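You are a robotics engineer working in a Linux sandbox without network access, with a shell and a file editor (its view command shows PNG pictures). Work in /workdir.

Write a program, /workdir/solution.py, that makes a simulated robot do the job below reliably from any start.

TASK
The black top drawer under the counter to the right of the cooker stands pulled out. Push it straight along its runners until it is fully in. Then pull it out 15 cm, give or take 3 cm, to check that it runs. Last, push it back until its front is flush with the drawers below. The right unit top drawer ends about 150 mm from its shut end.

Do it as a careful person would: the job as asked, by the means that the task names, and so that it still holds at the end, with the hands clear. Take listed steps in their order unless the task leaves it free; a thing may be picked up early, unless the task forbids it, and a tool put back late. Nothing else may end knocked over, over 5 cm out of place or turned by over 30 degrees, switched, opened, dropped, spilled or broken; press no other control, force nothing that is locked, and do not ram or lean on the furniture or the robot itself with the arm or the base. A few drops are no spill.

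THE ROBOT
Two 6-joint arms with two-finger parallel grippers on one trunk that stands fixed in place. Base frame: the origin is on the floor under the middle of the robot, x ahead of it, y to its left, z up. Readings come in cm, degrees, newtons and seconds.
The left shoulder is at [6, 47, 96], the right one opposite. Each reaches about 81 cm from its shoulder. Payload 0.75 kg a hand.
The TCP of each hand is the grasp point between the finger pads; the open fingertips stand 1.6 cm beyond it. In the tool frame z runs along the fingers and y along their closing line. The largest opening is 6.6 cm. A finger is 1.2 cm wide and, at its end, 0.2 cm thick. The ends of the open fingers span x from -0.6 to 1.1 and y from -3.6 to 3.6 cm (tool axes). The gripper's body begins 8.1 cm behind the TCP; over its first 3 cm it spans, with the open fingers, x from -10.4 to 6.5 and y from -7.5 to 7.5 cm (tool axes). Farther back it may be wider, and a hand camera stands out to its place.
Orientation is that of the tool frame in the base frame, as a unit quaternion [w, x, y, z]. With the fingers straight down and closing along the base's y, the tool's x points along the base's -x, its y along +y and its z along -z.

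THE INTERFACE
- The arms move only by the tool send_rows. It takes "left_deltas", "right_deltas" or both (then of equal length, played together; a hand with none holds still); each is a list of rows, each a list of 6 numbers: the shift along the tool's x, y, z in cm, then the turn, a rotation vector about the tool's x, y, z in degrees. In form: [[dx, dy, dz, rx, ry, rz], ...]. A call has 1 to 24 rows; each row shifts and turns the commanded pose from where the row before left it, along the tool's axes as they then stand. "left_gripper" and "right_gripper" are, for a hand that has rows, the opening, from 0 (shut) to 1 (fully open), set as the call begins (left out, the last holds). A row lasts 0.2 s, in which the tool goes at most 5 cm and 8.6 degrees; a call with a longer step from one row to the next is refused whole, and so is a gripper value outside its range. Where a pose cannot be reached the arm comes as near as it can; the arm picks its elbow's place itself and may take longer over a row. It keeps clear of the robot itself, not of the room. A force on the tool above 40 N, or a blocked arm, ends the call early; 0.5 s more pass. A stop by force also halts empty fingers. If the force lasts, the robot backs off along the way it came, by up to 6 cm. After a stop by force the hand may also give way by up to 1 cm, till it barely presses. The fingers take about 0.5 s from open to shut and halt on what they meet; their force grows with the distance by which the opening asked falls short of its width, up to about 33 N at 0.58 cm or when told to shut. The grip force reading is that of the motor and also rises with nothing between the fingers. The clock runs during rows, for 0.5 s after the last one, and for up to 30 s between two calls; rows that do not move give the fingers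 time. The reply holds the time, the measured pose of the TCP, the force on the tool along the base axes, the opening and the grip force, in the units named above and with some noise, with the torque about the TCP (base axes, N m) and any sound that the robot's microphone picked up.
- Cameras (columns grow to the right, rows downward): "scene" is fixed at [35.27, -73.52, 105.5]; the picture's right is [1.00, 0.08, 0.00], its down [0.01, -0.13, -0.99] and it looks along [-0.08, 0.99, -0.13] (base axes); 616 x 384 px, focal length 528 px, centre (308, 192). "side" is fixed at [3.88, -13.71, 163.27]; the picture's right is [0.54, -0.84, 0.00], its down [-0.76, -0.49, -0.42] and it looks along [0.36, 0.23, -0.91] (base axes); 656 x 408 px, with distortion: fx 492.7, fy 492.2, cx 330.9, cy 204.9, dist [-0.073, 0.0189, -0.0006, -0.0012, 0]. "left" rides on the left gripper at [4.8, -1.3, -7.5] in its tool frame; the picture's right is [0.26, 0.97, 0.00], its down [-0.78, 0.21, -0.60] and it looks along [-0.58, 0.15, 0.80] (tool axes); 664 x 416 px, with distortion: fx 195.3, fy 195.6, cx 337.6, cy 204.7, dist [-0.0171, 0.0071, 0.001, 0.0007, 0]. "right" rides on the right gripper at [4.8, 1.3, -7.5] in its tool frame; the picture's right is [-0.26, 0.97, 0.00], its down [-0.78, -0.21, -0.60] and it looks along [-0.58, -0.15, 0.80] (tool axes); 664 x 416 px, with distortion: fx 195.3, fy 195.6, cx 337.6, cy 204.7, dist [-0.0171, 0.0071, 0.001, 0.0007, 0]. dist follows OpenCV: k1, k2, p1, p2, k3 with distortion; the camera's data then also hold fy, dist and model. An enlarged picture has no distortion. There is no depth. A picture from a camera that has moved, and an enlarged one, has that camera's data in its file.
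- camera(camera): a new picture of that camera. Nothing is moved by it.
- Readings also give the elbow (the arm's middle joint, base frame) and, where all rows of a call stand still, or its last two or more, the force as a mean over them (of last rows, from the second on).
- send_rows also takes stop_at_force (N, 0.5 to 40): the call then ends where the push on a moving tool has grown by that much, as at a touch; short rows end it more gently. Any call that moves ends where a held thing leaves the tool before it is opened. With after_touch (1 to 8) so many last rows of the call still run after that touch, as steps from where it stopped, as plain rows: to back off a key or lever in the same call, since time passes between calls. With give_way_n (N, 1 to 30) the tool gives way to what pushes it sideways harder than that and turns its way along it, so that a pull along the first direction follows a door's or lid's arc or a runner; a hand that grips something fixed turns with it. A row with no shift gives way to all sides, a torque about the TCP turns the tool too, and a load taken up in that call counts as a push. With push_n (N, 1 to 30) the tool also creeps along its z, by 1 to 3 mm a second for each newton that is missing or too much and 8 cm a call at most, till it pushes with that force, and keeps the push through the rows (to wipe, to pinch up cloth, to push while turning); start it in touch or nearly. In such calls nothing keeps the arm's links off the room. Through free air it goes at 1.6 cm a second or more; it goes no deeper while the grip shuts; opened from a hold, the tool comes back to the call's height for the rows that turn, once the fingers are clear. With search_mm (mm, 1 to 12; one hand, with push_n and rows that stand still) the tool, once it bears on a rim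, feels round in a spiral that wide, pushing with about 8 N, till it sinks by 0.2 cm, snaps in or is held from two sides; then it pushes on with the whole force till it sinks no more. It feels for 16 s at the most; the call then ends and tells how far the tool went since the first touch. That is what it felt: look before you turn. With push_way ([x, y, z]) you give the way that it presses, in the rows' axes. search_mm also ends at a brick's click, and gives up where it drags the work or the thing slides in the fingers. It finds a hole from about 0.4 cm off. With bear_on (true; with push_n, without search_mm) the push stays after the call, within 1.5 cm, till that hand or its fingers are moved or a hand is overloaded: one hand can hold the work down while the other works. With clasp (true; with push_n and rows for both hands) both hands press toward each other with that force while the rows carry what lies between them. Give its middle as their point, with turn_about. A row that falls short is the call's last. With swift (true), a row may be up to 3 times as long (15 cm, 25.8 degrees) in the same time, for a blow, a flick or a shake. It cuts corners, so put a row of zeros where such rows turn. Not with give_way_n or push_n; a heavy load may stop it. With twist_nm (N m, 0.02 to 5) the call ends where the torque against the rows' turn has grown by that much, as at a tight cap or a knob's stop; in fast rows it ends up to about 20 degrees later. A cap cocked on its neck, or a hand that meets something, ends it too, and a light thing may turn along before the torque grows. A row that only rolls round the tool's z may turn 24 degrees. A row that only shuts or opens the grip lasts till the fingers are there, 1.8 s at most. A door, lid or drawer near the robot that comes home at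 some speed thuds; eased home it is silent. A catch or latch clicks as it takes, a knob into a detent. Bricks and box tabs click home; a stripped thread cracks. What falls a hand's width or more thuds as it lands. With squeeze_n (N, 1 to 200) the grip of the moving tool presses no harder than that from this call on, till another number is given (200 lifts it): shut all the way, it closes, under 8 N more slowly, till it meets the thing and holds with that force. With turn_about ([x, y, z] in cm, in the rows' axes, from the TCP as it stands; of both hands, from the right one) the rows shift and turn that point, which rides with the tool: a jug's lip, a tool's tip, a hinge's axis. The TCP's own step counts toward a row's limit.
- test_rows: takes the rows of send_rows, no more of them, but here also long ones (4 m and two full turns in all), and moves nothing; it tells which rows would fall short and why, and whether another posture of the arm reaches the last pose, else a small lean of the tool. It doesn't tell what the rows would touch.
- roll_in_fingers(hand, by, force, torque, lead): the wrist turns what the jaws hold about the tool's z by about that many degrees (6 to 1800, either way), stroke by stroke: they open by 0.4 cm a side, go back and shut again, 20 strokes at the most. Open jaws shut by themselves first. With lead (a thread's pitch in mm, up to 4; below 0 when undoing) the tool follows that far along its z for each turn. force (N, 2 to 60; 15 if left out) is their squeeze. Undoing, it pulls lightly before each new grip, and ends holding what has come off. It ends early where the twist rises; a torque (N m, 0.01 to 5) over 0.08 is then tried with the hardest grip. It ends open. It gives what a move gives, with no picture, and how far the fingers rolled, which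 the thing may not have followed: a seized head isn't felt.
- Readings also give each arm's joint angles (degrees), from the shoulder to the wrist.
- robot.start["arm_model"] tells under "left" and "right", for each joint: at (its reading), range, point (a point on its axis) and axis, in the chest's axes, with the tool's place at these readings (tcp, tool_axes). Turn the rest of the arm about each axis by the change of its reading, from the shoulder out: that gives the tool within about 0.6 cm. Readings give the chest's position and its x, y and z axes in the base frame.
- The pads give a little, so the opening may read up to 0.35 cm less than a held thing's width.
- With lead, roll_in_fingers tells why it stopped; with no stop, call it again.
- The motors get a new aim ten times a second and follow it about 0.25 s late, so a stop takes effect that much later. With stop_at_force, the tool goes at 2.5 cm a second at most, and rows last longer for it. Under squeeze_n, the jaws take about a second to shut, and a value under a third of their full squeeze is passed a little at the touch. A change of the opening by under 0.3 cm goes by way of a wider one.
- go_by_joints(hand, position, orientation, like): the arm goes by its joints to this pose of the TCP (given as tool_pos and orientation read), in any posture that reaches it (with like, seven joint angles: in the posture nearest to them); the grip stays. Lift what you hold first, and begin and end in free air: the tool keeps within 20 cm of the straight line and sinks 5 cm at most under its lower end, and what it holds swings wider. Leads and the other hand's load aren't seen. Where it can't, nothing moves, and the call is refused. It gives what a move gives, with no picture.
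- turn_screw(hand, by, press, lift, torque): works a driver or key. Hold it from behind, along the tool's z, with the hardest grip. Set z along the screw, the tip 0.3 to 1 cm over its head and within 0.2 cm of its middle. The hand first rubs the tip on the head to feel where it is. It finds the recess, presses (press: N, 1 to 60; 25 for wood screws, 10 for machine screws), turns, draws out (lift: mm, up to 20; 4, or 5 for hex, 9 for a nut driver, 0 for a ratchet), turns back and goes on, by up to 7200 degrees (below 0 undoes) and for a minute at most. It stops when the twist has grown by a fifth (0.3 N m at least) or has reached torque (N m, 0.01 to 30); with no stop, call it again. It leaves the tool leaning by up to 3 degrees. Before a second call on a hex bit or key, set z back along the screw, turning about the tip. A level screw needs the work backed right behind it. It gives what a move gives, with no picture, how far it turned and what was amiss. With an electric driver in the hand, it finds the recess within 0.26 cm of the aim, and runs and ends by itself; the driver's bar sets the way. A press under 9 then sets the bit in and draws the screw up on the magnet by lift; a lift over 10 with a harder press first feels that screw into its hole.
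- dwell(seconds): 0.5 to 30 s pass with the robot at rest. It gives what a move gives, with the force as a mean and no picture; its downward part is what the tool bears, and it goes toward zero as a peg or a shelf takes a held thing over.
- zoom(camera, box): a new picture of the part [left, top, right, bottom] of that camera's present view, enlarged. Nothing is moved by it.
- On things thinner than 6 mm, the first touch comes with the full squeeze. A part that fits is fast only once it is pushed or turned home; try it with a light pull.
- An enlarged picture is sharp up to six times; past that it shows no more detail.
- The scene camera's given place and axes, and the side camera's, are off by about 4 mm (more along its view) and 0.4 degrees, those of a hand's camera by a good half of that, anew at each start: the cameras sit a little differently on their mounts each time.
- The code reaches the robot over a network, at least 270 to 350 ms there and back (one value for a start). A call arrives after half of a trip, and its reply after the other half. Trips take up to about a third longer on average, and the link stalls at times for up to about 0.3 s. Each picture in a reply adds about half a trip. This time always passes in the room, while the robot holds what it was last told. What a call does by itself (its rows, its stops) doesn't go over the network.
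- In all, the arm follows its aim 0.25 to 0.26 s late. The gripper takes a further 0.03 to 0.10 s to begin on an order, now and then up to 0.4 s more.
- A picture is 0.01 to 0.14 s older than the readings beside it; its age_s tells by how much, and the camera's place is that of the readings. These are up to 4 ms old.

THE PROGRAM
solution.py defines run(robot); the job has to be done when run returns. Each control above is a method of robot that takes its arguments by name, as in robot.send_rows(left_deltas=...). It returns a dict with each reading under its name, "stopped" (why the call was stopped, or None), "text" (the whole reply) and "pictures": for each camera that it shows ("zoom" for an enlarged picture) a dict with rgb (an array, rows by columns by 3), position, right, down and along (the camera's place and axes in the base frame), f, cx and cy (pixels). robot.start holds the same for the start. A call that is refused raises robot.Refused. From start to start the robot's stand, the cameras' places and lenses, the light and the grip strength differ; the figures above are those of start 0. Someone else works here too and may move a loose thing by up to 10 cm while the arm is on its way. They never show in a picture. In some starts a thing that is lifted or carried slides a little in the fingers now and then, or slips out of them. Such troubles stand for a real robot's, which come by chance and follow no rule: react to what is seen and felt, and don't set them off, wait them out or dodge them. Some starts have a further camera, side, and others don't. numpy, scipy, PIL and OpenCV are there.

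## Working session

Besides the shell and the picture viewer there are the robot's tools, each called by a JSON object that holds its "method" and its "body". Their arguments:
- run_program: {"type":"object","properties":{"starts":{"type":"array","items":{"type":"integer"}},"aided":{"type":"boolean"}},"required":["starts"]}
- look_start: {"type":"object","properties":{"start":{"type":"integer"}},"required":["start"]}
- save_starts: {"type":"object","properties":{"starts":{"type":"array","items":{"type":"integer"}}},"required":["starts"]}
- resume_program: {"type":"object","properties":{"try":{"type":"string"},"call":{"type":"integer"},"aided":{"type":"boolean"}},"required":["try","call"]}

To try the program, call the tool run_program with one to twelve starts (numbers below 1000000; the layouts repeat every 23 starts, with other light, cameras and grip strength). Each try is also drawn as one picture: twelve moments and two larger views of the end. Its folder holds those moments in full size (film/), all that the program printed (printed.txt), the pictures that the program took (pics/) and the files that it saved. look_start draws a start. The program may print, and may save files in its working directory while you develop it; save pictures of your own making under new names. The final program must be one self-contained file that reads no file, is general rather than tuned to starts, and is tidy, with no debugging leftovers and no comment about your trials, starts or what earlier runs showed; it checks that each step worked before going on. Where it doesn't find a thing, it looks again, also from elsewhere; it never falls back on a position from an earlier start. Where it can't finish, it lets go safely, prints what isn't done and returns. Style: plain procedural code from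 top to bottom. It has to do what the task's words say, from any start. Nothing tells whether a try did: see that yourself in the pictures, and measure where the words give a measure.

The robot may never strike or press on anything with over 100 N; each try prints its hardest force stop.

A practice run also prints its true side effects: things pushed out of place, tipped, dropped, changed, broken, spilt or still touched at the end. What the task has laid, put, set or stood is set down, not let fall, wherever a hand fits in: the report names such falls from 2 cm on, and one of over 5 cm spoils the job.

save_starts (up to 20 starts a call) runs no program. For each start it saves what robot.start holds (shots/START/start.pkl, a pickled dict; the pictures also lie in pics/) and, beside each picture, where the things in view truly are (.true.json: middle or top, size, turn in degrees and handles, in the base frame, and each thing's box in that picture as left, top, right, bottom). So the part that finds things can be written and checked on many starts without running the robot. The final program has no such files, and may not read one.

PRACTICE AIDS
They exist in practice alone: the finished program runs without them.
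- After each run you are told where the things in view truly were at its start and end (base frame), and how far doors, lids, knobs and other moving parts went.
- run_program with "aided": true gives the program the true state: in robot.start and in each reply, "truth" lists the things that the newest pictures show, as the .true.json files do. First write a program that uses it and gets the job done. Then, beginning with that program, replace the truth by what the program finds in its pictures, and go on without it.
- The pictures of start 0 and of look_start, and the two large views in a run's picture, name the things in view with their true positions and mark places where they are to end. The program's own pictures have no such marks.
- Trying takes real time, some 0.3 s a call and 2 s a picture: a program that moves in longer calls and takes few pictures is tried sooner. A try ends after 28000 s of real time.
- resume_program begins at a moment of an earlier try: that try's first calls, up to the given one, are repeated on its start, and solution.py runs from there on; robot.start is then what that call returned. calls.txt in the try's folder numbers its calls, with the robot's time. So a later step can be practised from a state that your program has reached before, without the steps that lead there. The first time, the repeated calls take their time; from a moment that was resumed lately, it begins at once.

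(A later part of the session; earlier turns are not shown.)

{"method": "run_program", "body": {"starts": [230,233,236,239,242,231,237,243,283,289,295,500], "aided": false}}

```text
start 230: the program ran to its end; ended at 231 s after 84 calls; force stops 0; side effects: none; picture: runs/027_start230/film.png
truly, at the start (base frame, cm): right unit top drawer middle [51.6, 4.5, 78.8], slid to 25.0 (shut 0.0, open 38.5); whisk middle [42.0, 5.0, 79.2], turned -90.0 degrees; rolling pin middle [60.0, 5.0, 79.3], turned -90.0 degrees; cookbook cover middle [76.5, -13.6, 94.9], turned to -0.0 degrees (shut 0.0, open 185.0); right back burner knob middle [39.6, 52.0, 80.7], turned to 0.0 degrees (shut 0.0, open 180.0); cookbook middle [76.5, -13.4, 93.5], turned -99.0 degrees
truly, at the end (base frame, cm): right unit top drawer middle [76.6, 4.5, 78.8], slid to -0.0 (shut 0.0, open 38.5); right back burner knob middle [39.6, 52.0, 80.7], turned to 0.0 degrees (shut 0.0, open 180.0)
truly, parts that move: right unit top drawer slides from 0 (shut) to 385 (open) mm: 250 at the start, -0 to 250 on the way, -0 at the end; cookbook cover turns from 0 (shut) to 185 (open) degrees: -0 at the start, -0 to -0 on the way, -0 at the end; right back burner knob turns from 0 (shut) to 180 (open) degrees: 0 at the start, 0 to 0 on the way, 0 at the end; right front burner knob turns from 0 (shut) to 180 (open) degrees: 0 at the start, 0 to 0 on the way, 0 at the end; right unit middle drawer slides from 0 (shut) to 385 (open) mm: 0 at the start, 0 to 0 on the way, 0 at the end
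Pushed the drawer in to its stop; it is within 0.2 cm of the drawers below.
Pulled on the drawer; it stands 14.9 cm from its shut end.
Pushed the drawer in to its stop; it is within 0.0 cm of the drawers below.
Done: the drawer ran in, out and in again, and is flush.

start 233: the program ran to its end; ended at 228 s after 84 calls; force stops 0; side effects: none; picture: runs/027_start233/film.png
truly, at the start (base frame, cm): right unit top drawer middle [51.6, 4.5, 78.8], slid to 25.0 (shut 0.0, open 38.5); whisk middle [42.0, 5.0, 79.2], turned -90.0 degrees; rolling pin middle [60.0, 5.0, 79.3], turned -90.0 degrees; right back burner knob middle [39.6, 52.0, 80.7], turned to 0.0 degrees (shut 0.0, open 180.0)
truly, at the end (base frame, cm): right unit top drawer middle [76.6, 4.5, 78.8], slid to -0.0 (shut 0.0, open 38.5); right back burner knob middle [39.6, 52.0, 80.7], turned to 0.0 degrees (shut 0.0, open 180.0); right front burner knob middle [39.6, 61.5, 80.7], turned to 0.0 degrees (shut 0.0, open 180.0)
truly, parts that move: right unit top drawer slides from 0 (shut) to 385 (open) mm: 250 at the start, -0 to 250 on the way, -0 at the end; right back burner knob turns from 0 (shut) to 180 (open) degrees: 0 at the start, 0 to 0 on the way, 0 at the end; cookbook cover turns from 0 (shut) to 185 (open) degrees: -0 at the start, -0 to -0 on the way, -0 at the end; right front burner knob turns from 0 (shut) to 180 (open) degrees: 0 at the start, 0 to 0 on the way, 0 at the end; right unit middle drawer slides from 0 (shut) to 385 (open) mm: 0 at the start, 0 to 0 on the way, 0 at the end
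Pushed the drawer in to its stop; it is within 0.1 cm of the drawers below.
Pulled on the drawer; it stands 14.8 cm from its shut end.
Pushed the drawer in to its stop; it is within 0.1 cm of the drawers below.
Done: the drawer ran in, out and in again, and is flush.

start 236: the program ran to its end; ended at 231 s after 85 calls; force stops 0; side effects: none; picture: runs/027_start236/film.png
truly, at the start (base frame, cm): right unit top drawer middle [51.6, 4.5, 78.8], slid to 25.0 (shut 0.0, open 38.5); whisk middle [42.0, 5.0, 79.2], turned -90.0 degrees; rolling pin middle [60.0, 5.0, 79.3], turned -90.0 degrees; right back burner knob middle [39.6, 52.0, 80.7], turned to 0.0 degrees (shut 0.0, open 180.0)
truly, at the end (base frame, cm): right unit top drawer middle [76.6, 4.5, 78.8], slid to -0.0 (shut 0.0, open 38.5); right back burner knob middle [39.6, 52.0, 80.7], turned to 0.0 degrees (shut 0.0, open 180.0); right front burner knob middle [39.6, 61.5, 80.7], turned to 0.0 degrees (shut 0.0, open 180.0)
truly, parts that move: right unit top drawer slides from 0 (shut) to 385 (open) mm: 250 at the start, -0 to 250 on the way, -0 at the end; right back burner knob turns from 0 (shut) to 180 (open) degrees: 0 at the start, 0 to 0 on the way, 0 at the end; cookbook cover turns from 0 (shut) to 185 (open) degrees: -0 at the start, -0 to -0 on the way, -0 at the end; right front burner knob turns from 0 (shut) to 180 (open) degrees: 0 at the start, 0 to 0 on the way, 0 at the end; right unit middle drawer slides from 0 (shut) to 385 (open) mm: 0 at the start, 0 to 0 on the way, 0 at the end
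Pushed the drawer in to its stop; it is within 0.0 cm of the drawers below.
Pulled on the drawer; it stands 14.5 cm from its shut end.
Pushed the drawer in to its stop; it is within 0.1 cm of the drawers below.
Done: the drawer ran in, out and in again, and is flush.

start 239: the program ran to its end; ended at 230 s after 84 calls; force stops 0; side effects: none; picture: runs/027_start239/film.png
truly, at the start (base frame, cm): right unit top drawer middle [51.6, 4.5, 78.8], slid to 25.0 (shut 0.0, open 38.5); whisk middle [42.0, 5.0, 79.2], turned -90.0 degrees; rolling pin middle [60.0, 5.0, 79.3], turned -90.0 degrees; right back burner knob middle [39.5, 52.0, 80.7], turned to 0.0 degrees (shut 0.0, open 180.0); cookbook cover middle [76.5, -13.6, 94.9], turned to -0.0 degrees (shut 0.0, open 185.0); cookbook middle [76.5, -13.4, 93.5], turned -99.0 degrees
truly, at the end (base frame, cm): right unit top drawer middle [76.6, 4.5, 78.8], slid to -0.0 (shut 0.0, open 38.5); right back burner knob middle [39.5, 52.0, 80.7], turned to 0.0 degrees (shut 0.0, open 180.0)
truly, parts that move: right unit top drawer slides from 0 (shut) to 385 (open) mm: 250 at the start, -0 to 250 on the way, -0 at the end; right back burner knob turns from 0 (shut) to 180 (open) degrees: 0 at the start, 0 to 0 on the way, 0 at the end; cookbook cover turns from 0 (shut) to 185 (open) degrees: -0 at the start, -0 to -0 on the way, -0 at the end; right unit middle drawer slides from 0 (shut) to 385 (open) mm: 0 at the start, 0 to 0 on the way, 0 at the end; right front burner knob turns from 0 (shut) to 180 (open) degrees: 0 at the start, 0 to 0 on the way, 0 at the end
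Pushed the drawer in to its stop; it is within 0.0 cm of the drawers below.
Pulled on the drawer; it stands 15.0 cm from its shut end.
Pushed the drawer in to its stop; it is within 0.1 cm of the drawers below.
Done: the drawer ran in, out and in again, and is flush.

start 242: the program ran to its end; ended at 240 s after 84 calls; force stops 0; side effects: none; picture: runs/027_start242/film.png
truly, at the start (base frame, cm): right unit top drawer middle [51.6, 4.5, 78.8], slid to 25.0 (shut 0.0, open 38.5); whisk middle [42.0, 5.0, 79.2], turned -90.0 degrees; right back burner knob middle [39.5, 52.0, 80.7], turned to 0.0 degrees (shut 0.0, open 180.0); rolling pin middle [60.0, 5.0, 79.3], turned -90.0 degrees; cookbook cover middle [76.5, -13.6, 94.9], turned to -0.0 degrees (shut 0.0, open 185.0); cookbook middle [76.5, -13.4, 93.5], turned -99.0 degrees
truly, at the end (base frame, cm): right unit top drawer middle [76.6, 4.5, 78.8], slid to -0.0 (shut 0.0, open 38.5); right back burner knob middle [39.5, 52.0, 80.7], turned to 0.0 degrees (shut 0.0, open 180.0)
truly, parts that move: right unit top drawer slides from 0 (shut) to 385 (open) mm: 250 at the start, -0 to 250 on the way, -0 at the end; right back burner knob turns from 0 (shut) to 180 (open) degrees: 0 at the start, 0 to 0 on the way, 0 at the end; cookbook cover turns from 0 (shut) to 185 (open) degrees: -0 at the start, -0 to -0 on the way, -0 at the end; right front burner knob turns from 0 (shut) to 180 (open) degrees: 0 at the start, 0 to 0 on the way, 0 at the end; right unit middle drawer slides from 0 (shut) to 385 (open) mm: 0 at the start, 0 to 0 on the way, 0 at the end
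Pushed the drawer in to its stop; it is within 0.0 cm of the drawers below.
Pulled on the drawer; it stands 15.2 cm from its shut end.
Pushed the drawer in to its stop; it is within 0.0 cm of the drawers below.
Done: the drawer ran in, out and in again, and is flush.

start 231: the program ran to its end; ended at 234 s after 86 calls; force stops 0; side effects: none; picture: runs/027_start231/film.png
truly, at the start (base frame, cm): right unit top drawer middle [51.6, -5.5, 78.8], slid to 25.0 (shut 0.0, open 38.5); whisk middle [42.0, -5.0, 79.2], turned -90.0 degrees; rolling pin middle [60.0, -5.0, 79.3], turned -90.0 degrees; cookbook cover middle [76.5, -23.6, 94.9], turned to -0.0 degrees (shut 0.0, open 185.0); cookbook middle [76.5, -23.4, 93.5], turned -99.0 degrees; right back burner knob middle [39.6, 42.0, 80.7], turned to 0.0 degrees (shut 0.0, open 180.0)
truly, at the end (base frame, cm): right unit top drawer middle [76.6, -5.5, 78.8], slid to -0.0 (shut 0.0, open 38.5); right back burner knob middle [39.6, 42.0, 80.7], turned to 0.0 degrees (shut 0.0, open 180.0); right front burner knob middle [39.6, 51.5, 80.7], turned to 0.0 degrees (shut 0.0, open 180.0)
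truly, parts that move: right unit top drawer slides from 0 (shut) to 385 (open) mm: 250 at the start, -0 to 250 on the way, -0 at the end; cookbook cover turns from 0 (shut) to 185 (open) degrees: -0 at the start, -0 to -0 on the way, -0 at the end; right back burner knob turns from 0 (shut) to 180 (open) degrees: 0 at the start, 0 to 0 on the way, 0 at the end; right front burner knob turns from 0 (shut) to 180 (open) degrees: 0 at the start, 0 to 0 on the way, 0 at the end; right unit middle drawer slides from 0 (shut) to 385 (open) mm: 0 at the start, 0 to 0 on the way, 0 at the end
Pushed the drawer in to its stop; it is within 0.0 cm of the drawers below.
Pulled on the drawer; it stands 15.0 cm from its shut end.
Pushed the drawer in to its stop; it is within 0.1 cm of the drawers below.
Done: the drawer ran in, out and in again, and is flush.

start 237: the program ran to its end; ended at 234 s after 84 calls; force stops 0; side effects: none; picture: runs/027_start237/film.png
truly, at the start (base frame, cm): right unit top drawer middle [51.6, -5.5, 78.8], slid to 25.0 (shut 0.0, open 38.5); whisk middle [42.0, -5.0, 79.2], turned -90.0 degrees; right back burner knob middle [39.5, 42.0, 80.7], turned to 0.0 degrees (shut 0.0, open 180.0); rolling pin middle [60.0, -5.0, 79.3], turned -90.0 degrees
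truly, at the end (base frame, cm): right unit top drawer middle [76.6, -5.5, 78.8], slid to -0.0 (shut 0.0, open 38.5); right back burner knob middle [39.5, 42.0, 80.7], turned to 0.0 degrees (shut 0.0, open 180.0); right front burner knob middle [39.5, 51.5, 80.7], turned to 0.0 degrees (shut 0.0, open 180.0)
truly, parts that move: right unit top drawer slides from 0 (shut) to 385 (open) mm: 250 at the start, -0 to 250 on the way, -0 at the end; right back burner knob turns from 0 (shut) to 180 (open) degrees: 0 at the start, 0 to 0 on the way, 0 at the end; right front burner knob turns from 0 (shut) to 180 (open) degrees: 0 at the start, 0 to 0 on the way, 0 at the end; cookbook cover turns from 0 (shut) to 185 (open) degrees: -0 at the start, -0 to -0 on the way, -0 at the end; right unit middle drawer slides from 0 (shut) to 385 (open) mm: 0 at the start, 0 to 0 on the way, 0 at the end
Pushed the drawer in to its stop; it is within 0.1 cm of the drawers below.
Pulled on the drawer; it stands 15.0 cm from its shut end.
Pushed the drawer in to its stop; it is within 0.0 cm of the drawers below.
Done: the drawer ran in, out and in again, and is flush.

start 243: the program ran to its end; ended at 228 s after 83 calls; force stops 0; side effects: none; picture: runs/027_start243/film.png
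truly, at the start (base frame, cm): right unit top drawer middle [51.6, -5.5, 78.8], slid to 25.0 (shut 0.0, open 38.5); whisk middle [42.0, -5.0, 79.2], turned -90.0 degrees; rolling pin middle [60.0, -5.0, 79.3], turned -90.0 degrees; cookbook cover middle [76.5, -23.6, 94.9], turned to -0.0 degrees (shut 0.0, open 185.0); cookbook middle [76.5, -23.4, 93.5], turned -99.0 degrees; right back burner knob middle [39.6, 42.0, 80.7], turned to 0.0 degrees (shut 0.0, open 180.0)
truly, at the end (base frame, cm): right unit top drawer middle [76.6, -5.5, 78.8], slid to 0.0 (shut 0.0, open 38.5); right back burner knob middle [39.6, 42.0, 80.7], turned to 0.0 degrees (shut 0.0, open 180.0); right front burner knob middle [39.6, 51.5, 80.7], turned to 0.0 degrees (shut 0.0, open 180.0)
truly, parts that move: right unit top drawer slides from 0 (shut) to 385 (open) mm: 250 at the start, -0 to 250 on the way, 0 at the end; cookbook cover turns from 0 (shut) to 185 (open) degrees: -0 at the start, -0 to -0 on the way, -0 at the end; right back burner knob turns from 0 (shut) to 180 (open) degrees: 0 at the start, 0 to 0 on the way, 0 at the end; right front burner knob turns from 0 (shut) to 180 (open) degrees: 0 at the start, 0 to 0 on the way, 0 at the end; right unit middle drawer slides from 0 (shut) to 385 (open) mm: 0 at the start, 0 to 0 on the way, 0 at the end
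Pushed the drawer in to its stop; it is within 0.1 cm of the drawers below.
Pulled on the drawer; it stands 15.1 cm from its shut end.
Pushed the drawer in to its stop; it is within 0.0 cm of the drawers below.
Done: the drawer ran in, out and in again, and is flush.

start 283: the program ran to its end; ended at 232 s after 84 calls; force stops 0; side effects: none; picture: runs/027_start283/film.png
truly, at the start (base frame, cm): right unit top drawer middle [51.6, -5.5, 78.8], slid to 25.0 (shut 0.0, open 38.5); whisk middle [42.0, -5.0, 79.2], turned -90.0 degrees; rolling pin middle [60.0, -5.0, 79.3], turned -90.0 degrees; cookbook cover middle [76.5, -23.6, 94.9], turned to -0.0 degrees (shut 0.0, open 185.0); cookbook middle [76.5, -23.4, 93.5], turned -99.0 degrees
truly, at the end (base frame, cm): right unit top drawer middle [76.6, -5.5, 78.8], slid to -0.0 (shut 0.0, open 38.5); right back burner knob middle [39.5, 42.0, 80.7], turned to 0.0 degrees (shut 0.0, open 180.0); right front burner knob middle [39.5, 51.5, 80.7], turned to 0.0 degrees (shut 0.0, open 180.0)
truly, parts that move: right unit top drawer slides from 0 (shut) to 385 (open) mm: 250 at the start, -0 to 250 on the way, -0 at the end; cookbook cover turns from 0 (shut) to 185 (open) degrees: -0 at the start, -0 to -0 on the way, -0 at the end; right back burner knob turns from 0 (shut) to 180 (open) degrees: 0 at the start, 0 to 0 on the way, 0 at the end; right front burner knob turns from 0 (shut) to 180 (open) degrees: 0 at the start, 0 to 0 on the way, 0 at the end; right unit middle drawer slides from 0 (shut) to 385 (open) mm: 0 at the start, 0 to 0 on the way, 0 at the end
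Pushed the drawer in to its stop; it is within 0.1 cm of the drawers below.
Pulled on the drawer; it stands 15.2 cm from its shut end.
Pushed the drawer in to its stop; it is within 0.1 cm of the drawers below.
Done: the drawer ran in, out and in again, and is flush.

start 289: the program ran to its end; ended at 231 s after 83 calls; force stops 0; side effects: none; picture: runs/027_start289/film.png
truly, at the start (base frame, cm): right unit top drawer middle [51.6, -5.5, 78.8], slid to 25.0 (shut 0.0, open 38.5); whisk middle [42.0, -5.0, 79.2], turned -90.0 degrees; rolling pin middle [60.0, -5.0, 79.3], turned -90.0 degrees
truly, at the end (base frame, cm): right unit top drawer middle [76.6, -5.5, 78.8], slid to 0.01 (shut 0.0, open 38.5); right back burner knob middle [39.6, 42.0, 80.7], turned to 0.0 degrees (shut 0.0, open 180.0); right front burner knob middle [39.6, 51.5, 80.7], turned to 0.0 degrees (shut 0.0, open 180.0)
truly, parts that move: right unit top drawer slides from 0 (shut) to 385 (open) mm: 250 at the start, -0 to 250 on the way, 0.1 at the end; right back burner knob turns from 0 (shut) to 180 (open) degrees: 0 at the start, 0 to 0 on the way, 0 at the end; right front burner knob turns from 0 (shut) to 180 (open) degrees: 0 at the start, 0 to 0 on the way, 0 at the end; cookbook cover turns from 0 (shut) to 185 (open) degrees: -0 at the start, -0 to -0 on the way, -0 at the end; right unit middle drawer slides from 0 (shut) to 385 (open) mm: 0 at the start, 0 to 0 on the way, 0 at the end
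Pushed the drawer in to its stop; it is within 0.0 cm of the drawers below.
Pulled on the drawer; it stands 14.6 cm from its shut end.
Pushed the drawer in to its stop; it is within 0.0 cm of the drawers below.
Done: the drawer ran in, out and in again, and is flush.

start 295: the program ran to its end; ended at 236 s after 84 calls; force stops 0; side effects: none; picture: runs/027_start295/film.png
truly, at the start (base frame, cm): right unit top drawer middle [51.6, -0.5, 78.8], slid to 25.0 (shut 0.0, open 38.5); whisk middle [42.0, 0.0, 79.2], turned -90.0 degrees; rolling pin middle [60.0, 0.0, 79.3], turned -90.0 degrees; right back burner knob middle [39.6, 47.0, 80.7], turned to 0.0 degrees (shut 0.0, open 180.0); right front burner knob middle [39.6, 56.5, 80.7], turned to 0.0 degrees (shut 0.0, open 180.0)
truly, at the end (base frame, cm): right unit top drawer middle [76.6, -0.5, 78.8], slid to -0.0 (shut 0.0, open 38.5); right back burner knob middle [39.6, 47.0, 80.7], turned to 0.0 degrees (shut 0.0, open 180.0); right front burner knob middle [39.6, 56.5, 80.7], turned to 0.0 degrees (shut 0.0, open 180.0)
truly, parts that move: right unit top drawer slides from 0 (shut) to 385 (open) mm: 250 at the start, -0 to 250 on the way, -0 at the end; right back burner knob turns from 0 (shut) to 180 (open) degrees: 0 at the start, 0 to 0 on the way, 0 at the end; right front burner knob turns from 0 (shut) to 180 (open) degrees: 0 at the start, 0 to 0 on the way, 0 at the end; cookbook cover turns from 0 (shut) to 185 (open) degrees: -0 at the start, -0 to -0 on the way, -0 at the end; right unit middle drawer slides from 0 (shut) to 385 (open) mm: 0 at the start, 0 to 0 on the way, 0 at the end
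Pushed the drawer in to its stop; it is within 0.0 cm of the drawers below.
Pulled on the drawer; it stands 14.7 cm from its shut end.
Pushed the drawer in to its stop; it is within 0.1 cm of the drawers below.
Done: the drawer ran in, out and in again, and is flush.

start 500: the program ran to its end; ended at 230 s after 86 calls; force stops 0; side effects: none; picture: runs/027_start500/film.png
truly, at the start (base frame, cm): right unit top drawer middle [51.6, -0.5, 78.8], slid to 25.0 (shut 0.0, open 38.5); whisk middle [42.0, 0.0, 79.2], turned -90.0 degrees; rolling pin middle [60.0, 0.0, 79.3], turned -90.0 degrees; right back burner knob middle [39.5, 47.0, 80.7], turned to 0.0 degrees (shut 0.0, open 180.0); cookbook cover middle [76.5, -18.6, 94.9], turned to -0.0 degrees (shut 0.0, open 185.0); cookbook middle [76.5, -18.4, 93.5], turned -99.0 degrees
truly, at the end (base frame, cm): right unit top drawer middle [76.6, -0.5, 78.8], slid to -0.0 (shut 0.0, open 38.5); right back burner knob middle [39.5, 47.0, 80.7], turned to 0.0 degrees (shut 0.0, open 180.0); right front burner knob middle [39.5, 56.5, 80.7], turned to 0.0 degrees (shut 0.0, open 180.0)
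truly, parts that move: right unit top drawer slides from 0 (shut) to 385 (open) mm: 250 at the start, -0 to 250 on the way, -0 at the end; right back burner knob turns from 0 (shut) to 180 (open) degrees: 0 at the start, 0 to 0 on the way, 0 at the end; cookbook cover turns from 0 (shut) to 185 (open) degrees: -0 at the start, -0 to -0 on the way, -0 at the end; right front burner knob turns from 0 (shut) to 180 (open) degrees: 0 at the start, 0 to 0 on the way, 0 at the end; right unit middle drawer slides from 0 (shut) to 385 (open) mm: 0 at the start, 0 to 0 on the way, 0 at the end
Pushed the drawer in to its stop; it is within 0.0 cm of the drawers below.
Pulled on the drawer; it stands 14.8 cm from its shut end.
Pushed the drawer in to its stop; it is within 0.1 cm of the drawers below.
Done: the drawer ran in, out and in again, and is flush.
```

View /workdir/runs/027_start236/film.png

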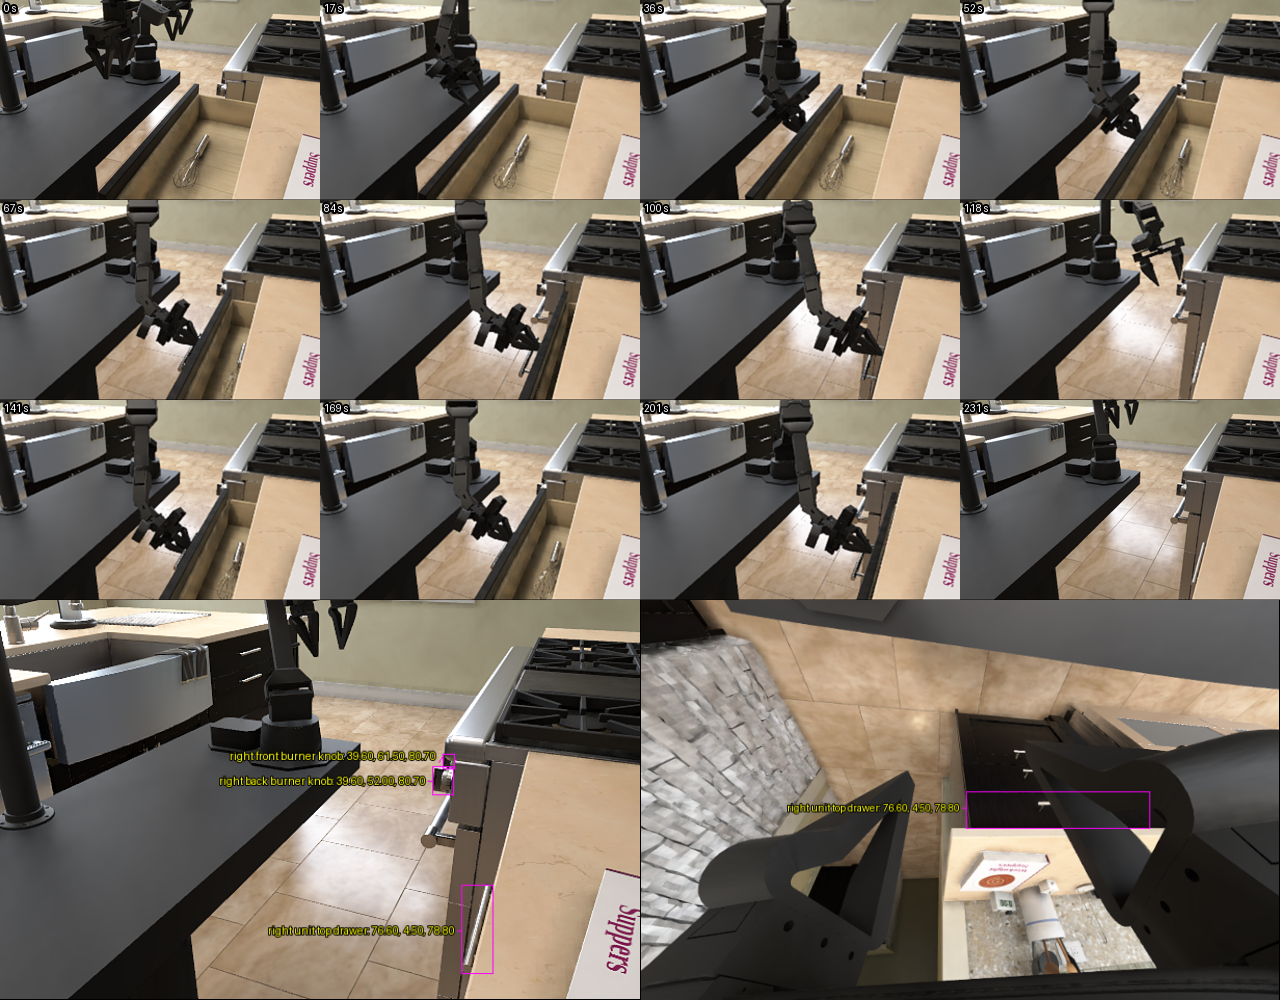

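```bash
cd /workdir && python3 - <<'E'
from PIL import Image, ImageDraw
import glob
ds = sorted(glob.glob('runs/027_start*'))
W,H=320,200
im = Image.new('RGB',(W*6,H*4))
for i,d in enumerate(ds):
    f = Image.open(d+'/film.png').convert('RGB')
    a = f.crop((0,400,320,600)); b = f.crop((960,400,1280,600))
    x,y=(i%3)*2*W,(i//3)*H
    im.paste(a,(x,y)); im.paste(b,(x+W,y))
    ImageDraw.Draw(im).text((x+60,y+185),d.split('_')[-1],fill=(255,255,0))
im.save('dev/sheet027.png')
E
md5sum solution.py dev/core.py runs/027_start500/solution.py runs/014_start115/solution.py
```

```text
810f9e7a6139ad025b7ba7fc043d8de0  solution.py
810f9e7a6139ad025b7ba7fc043d8de0  dev/core.py
810f9e7a6139ad025b7ba7fc043d8de0  runs/027_start500/solution.py
810f9e7a6139ad025b7ba7fc043d8de0  runs/014_start115/solution.py
```

View /workdir/dev/sheet027.png

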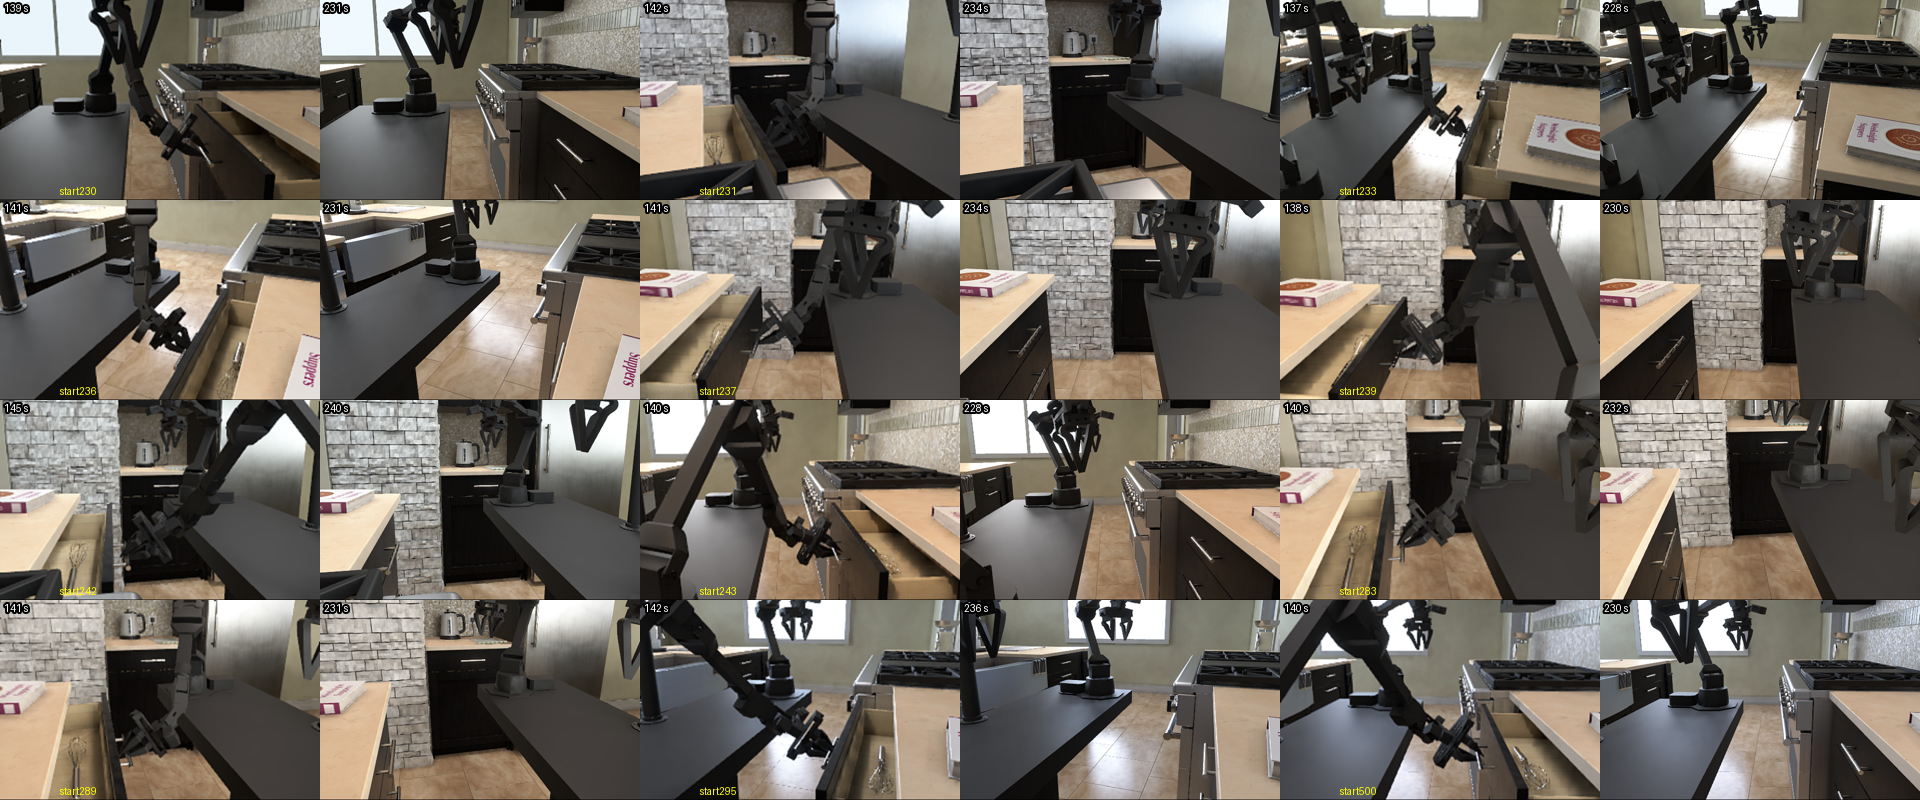

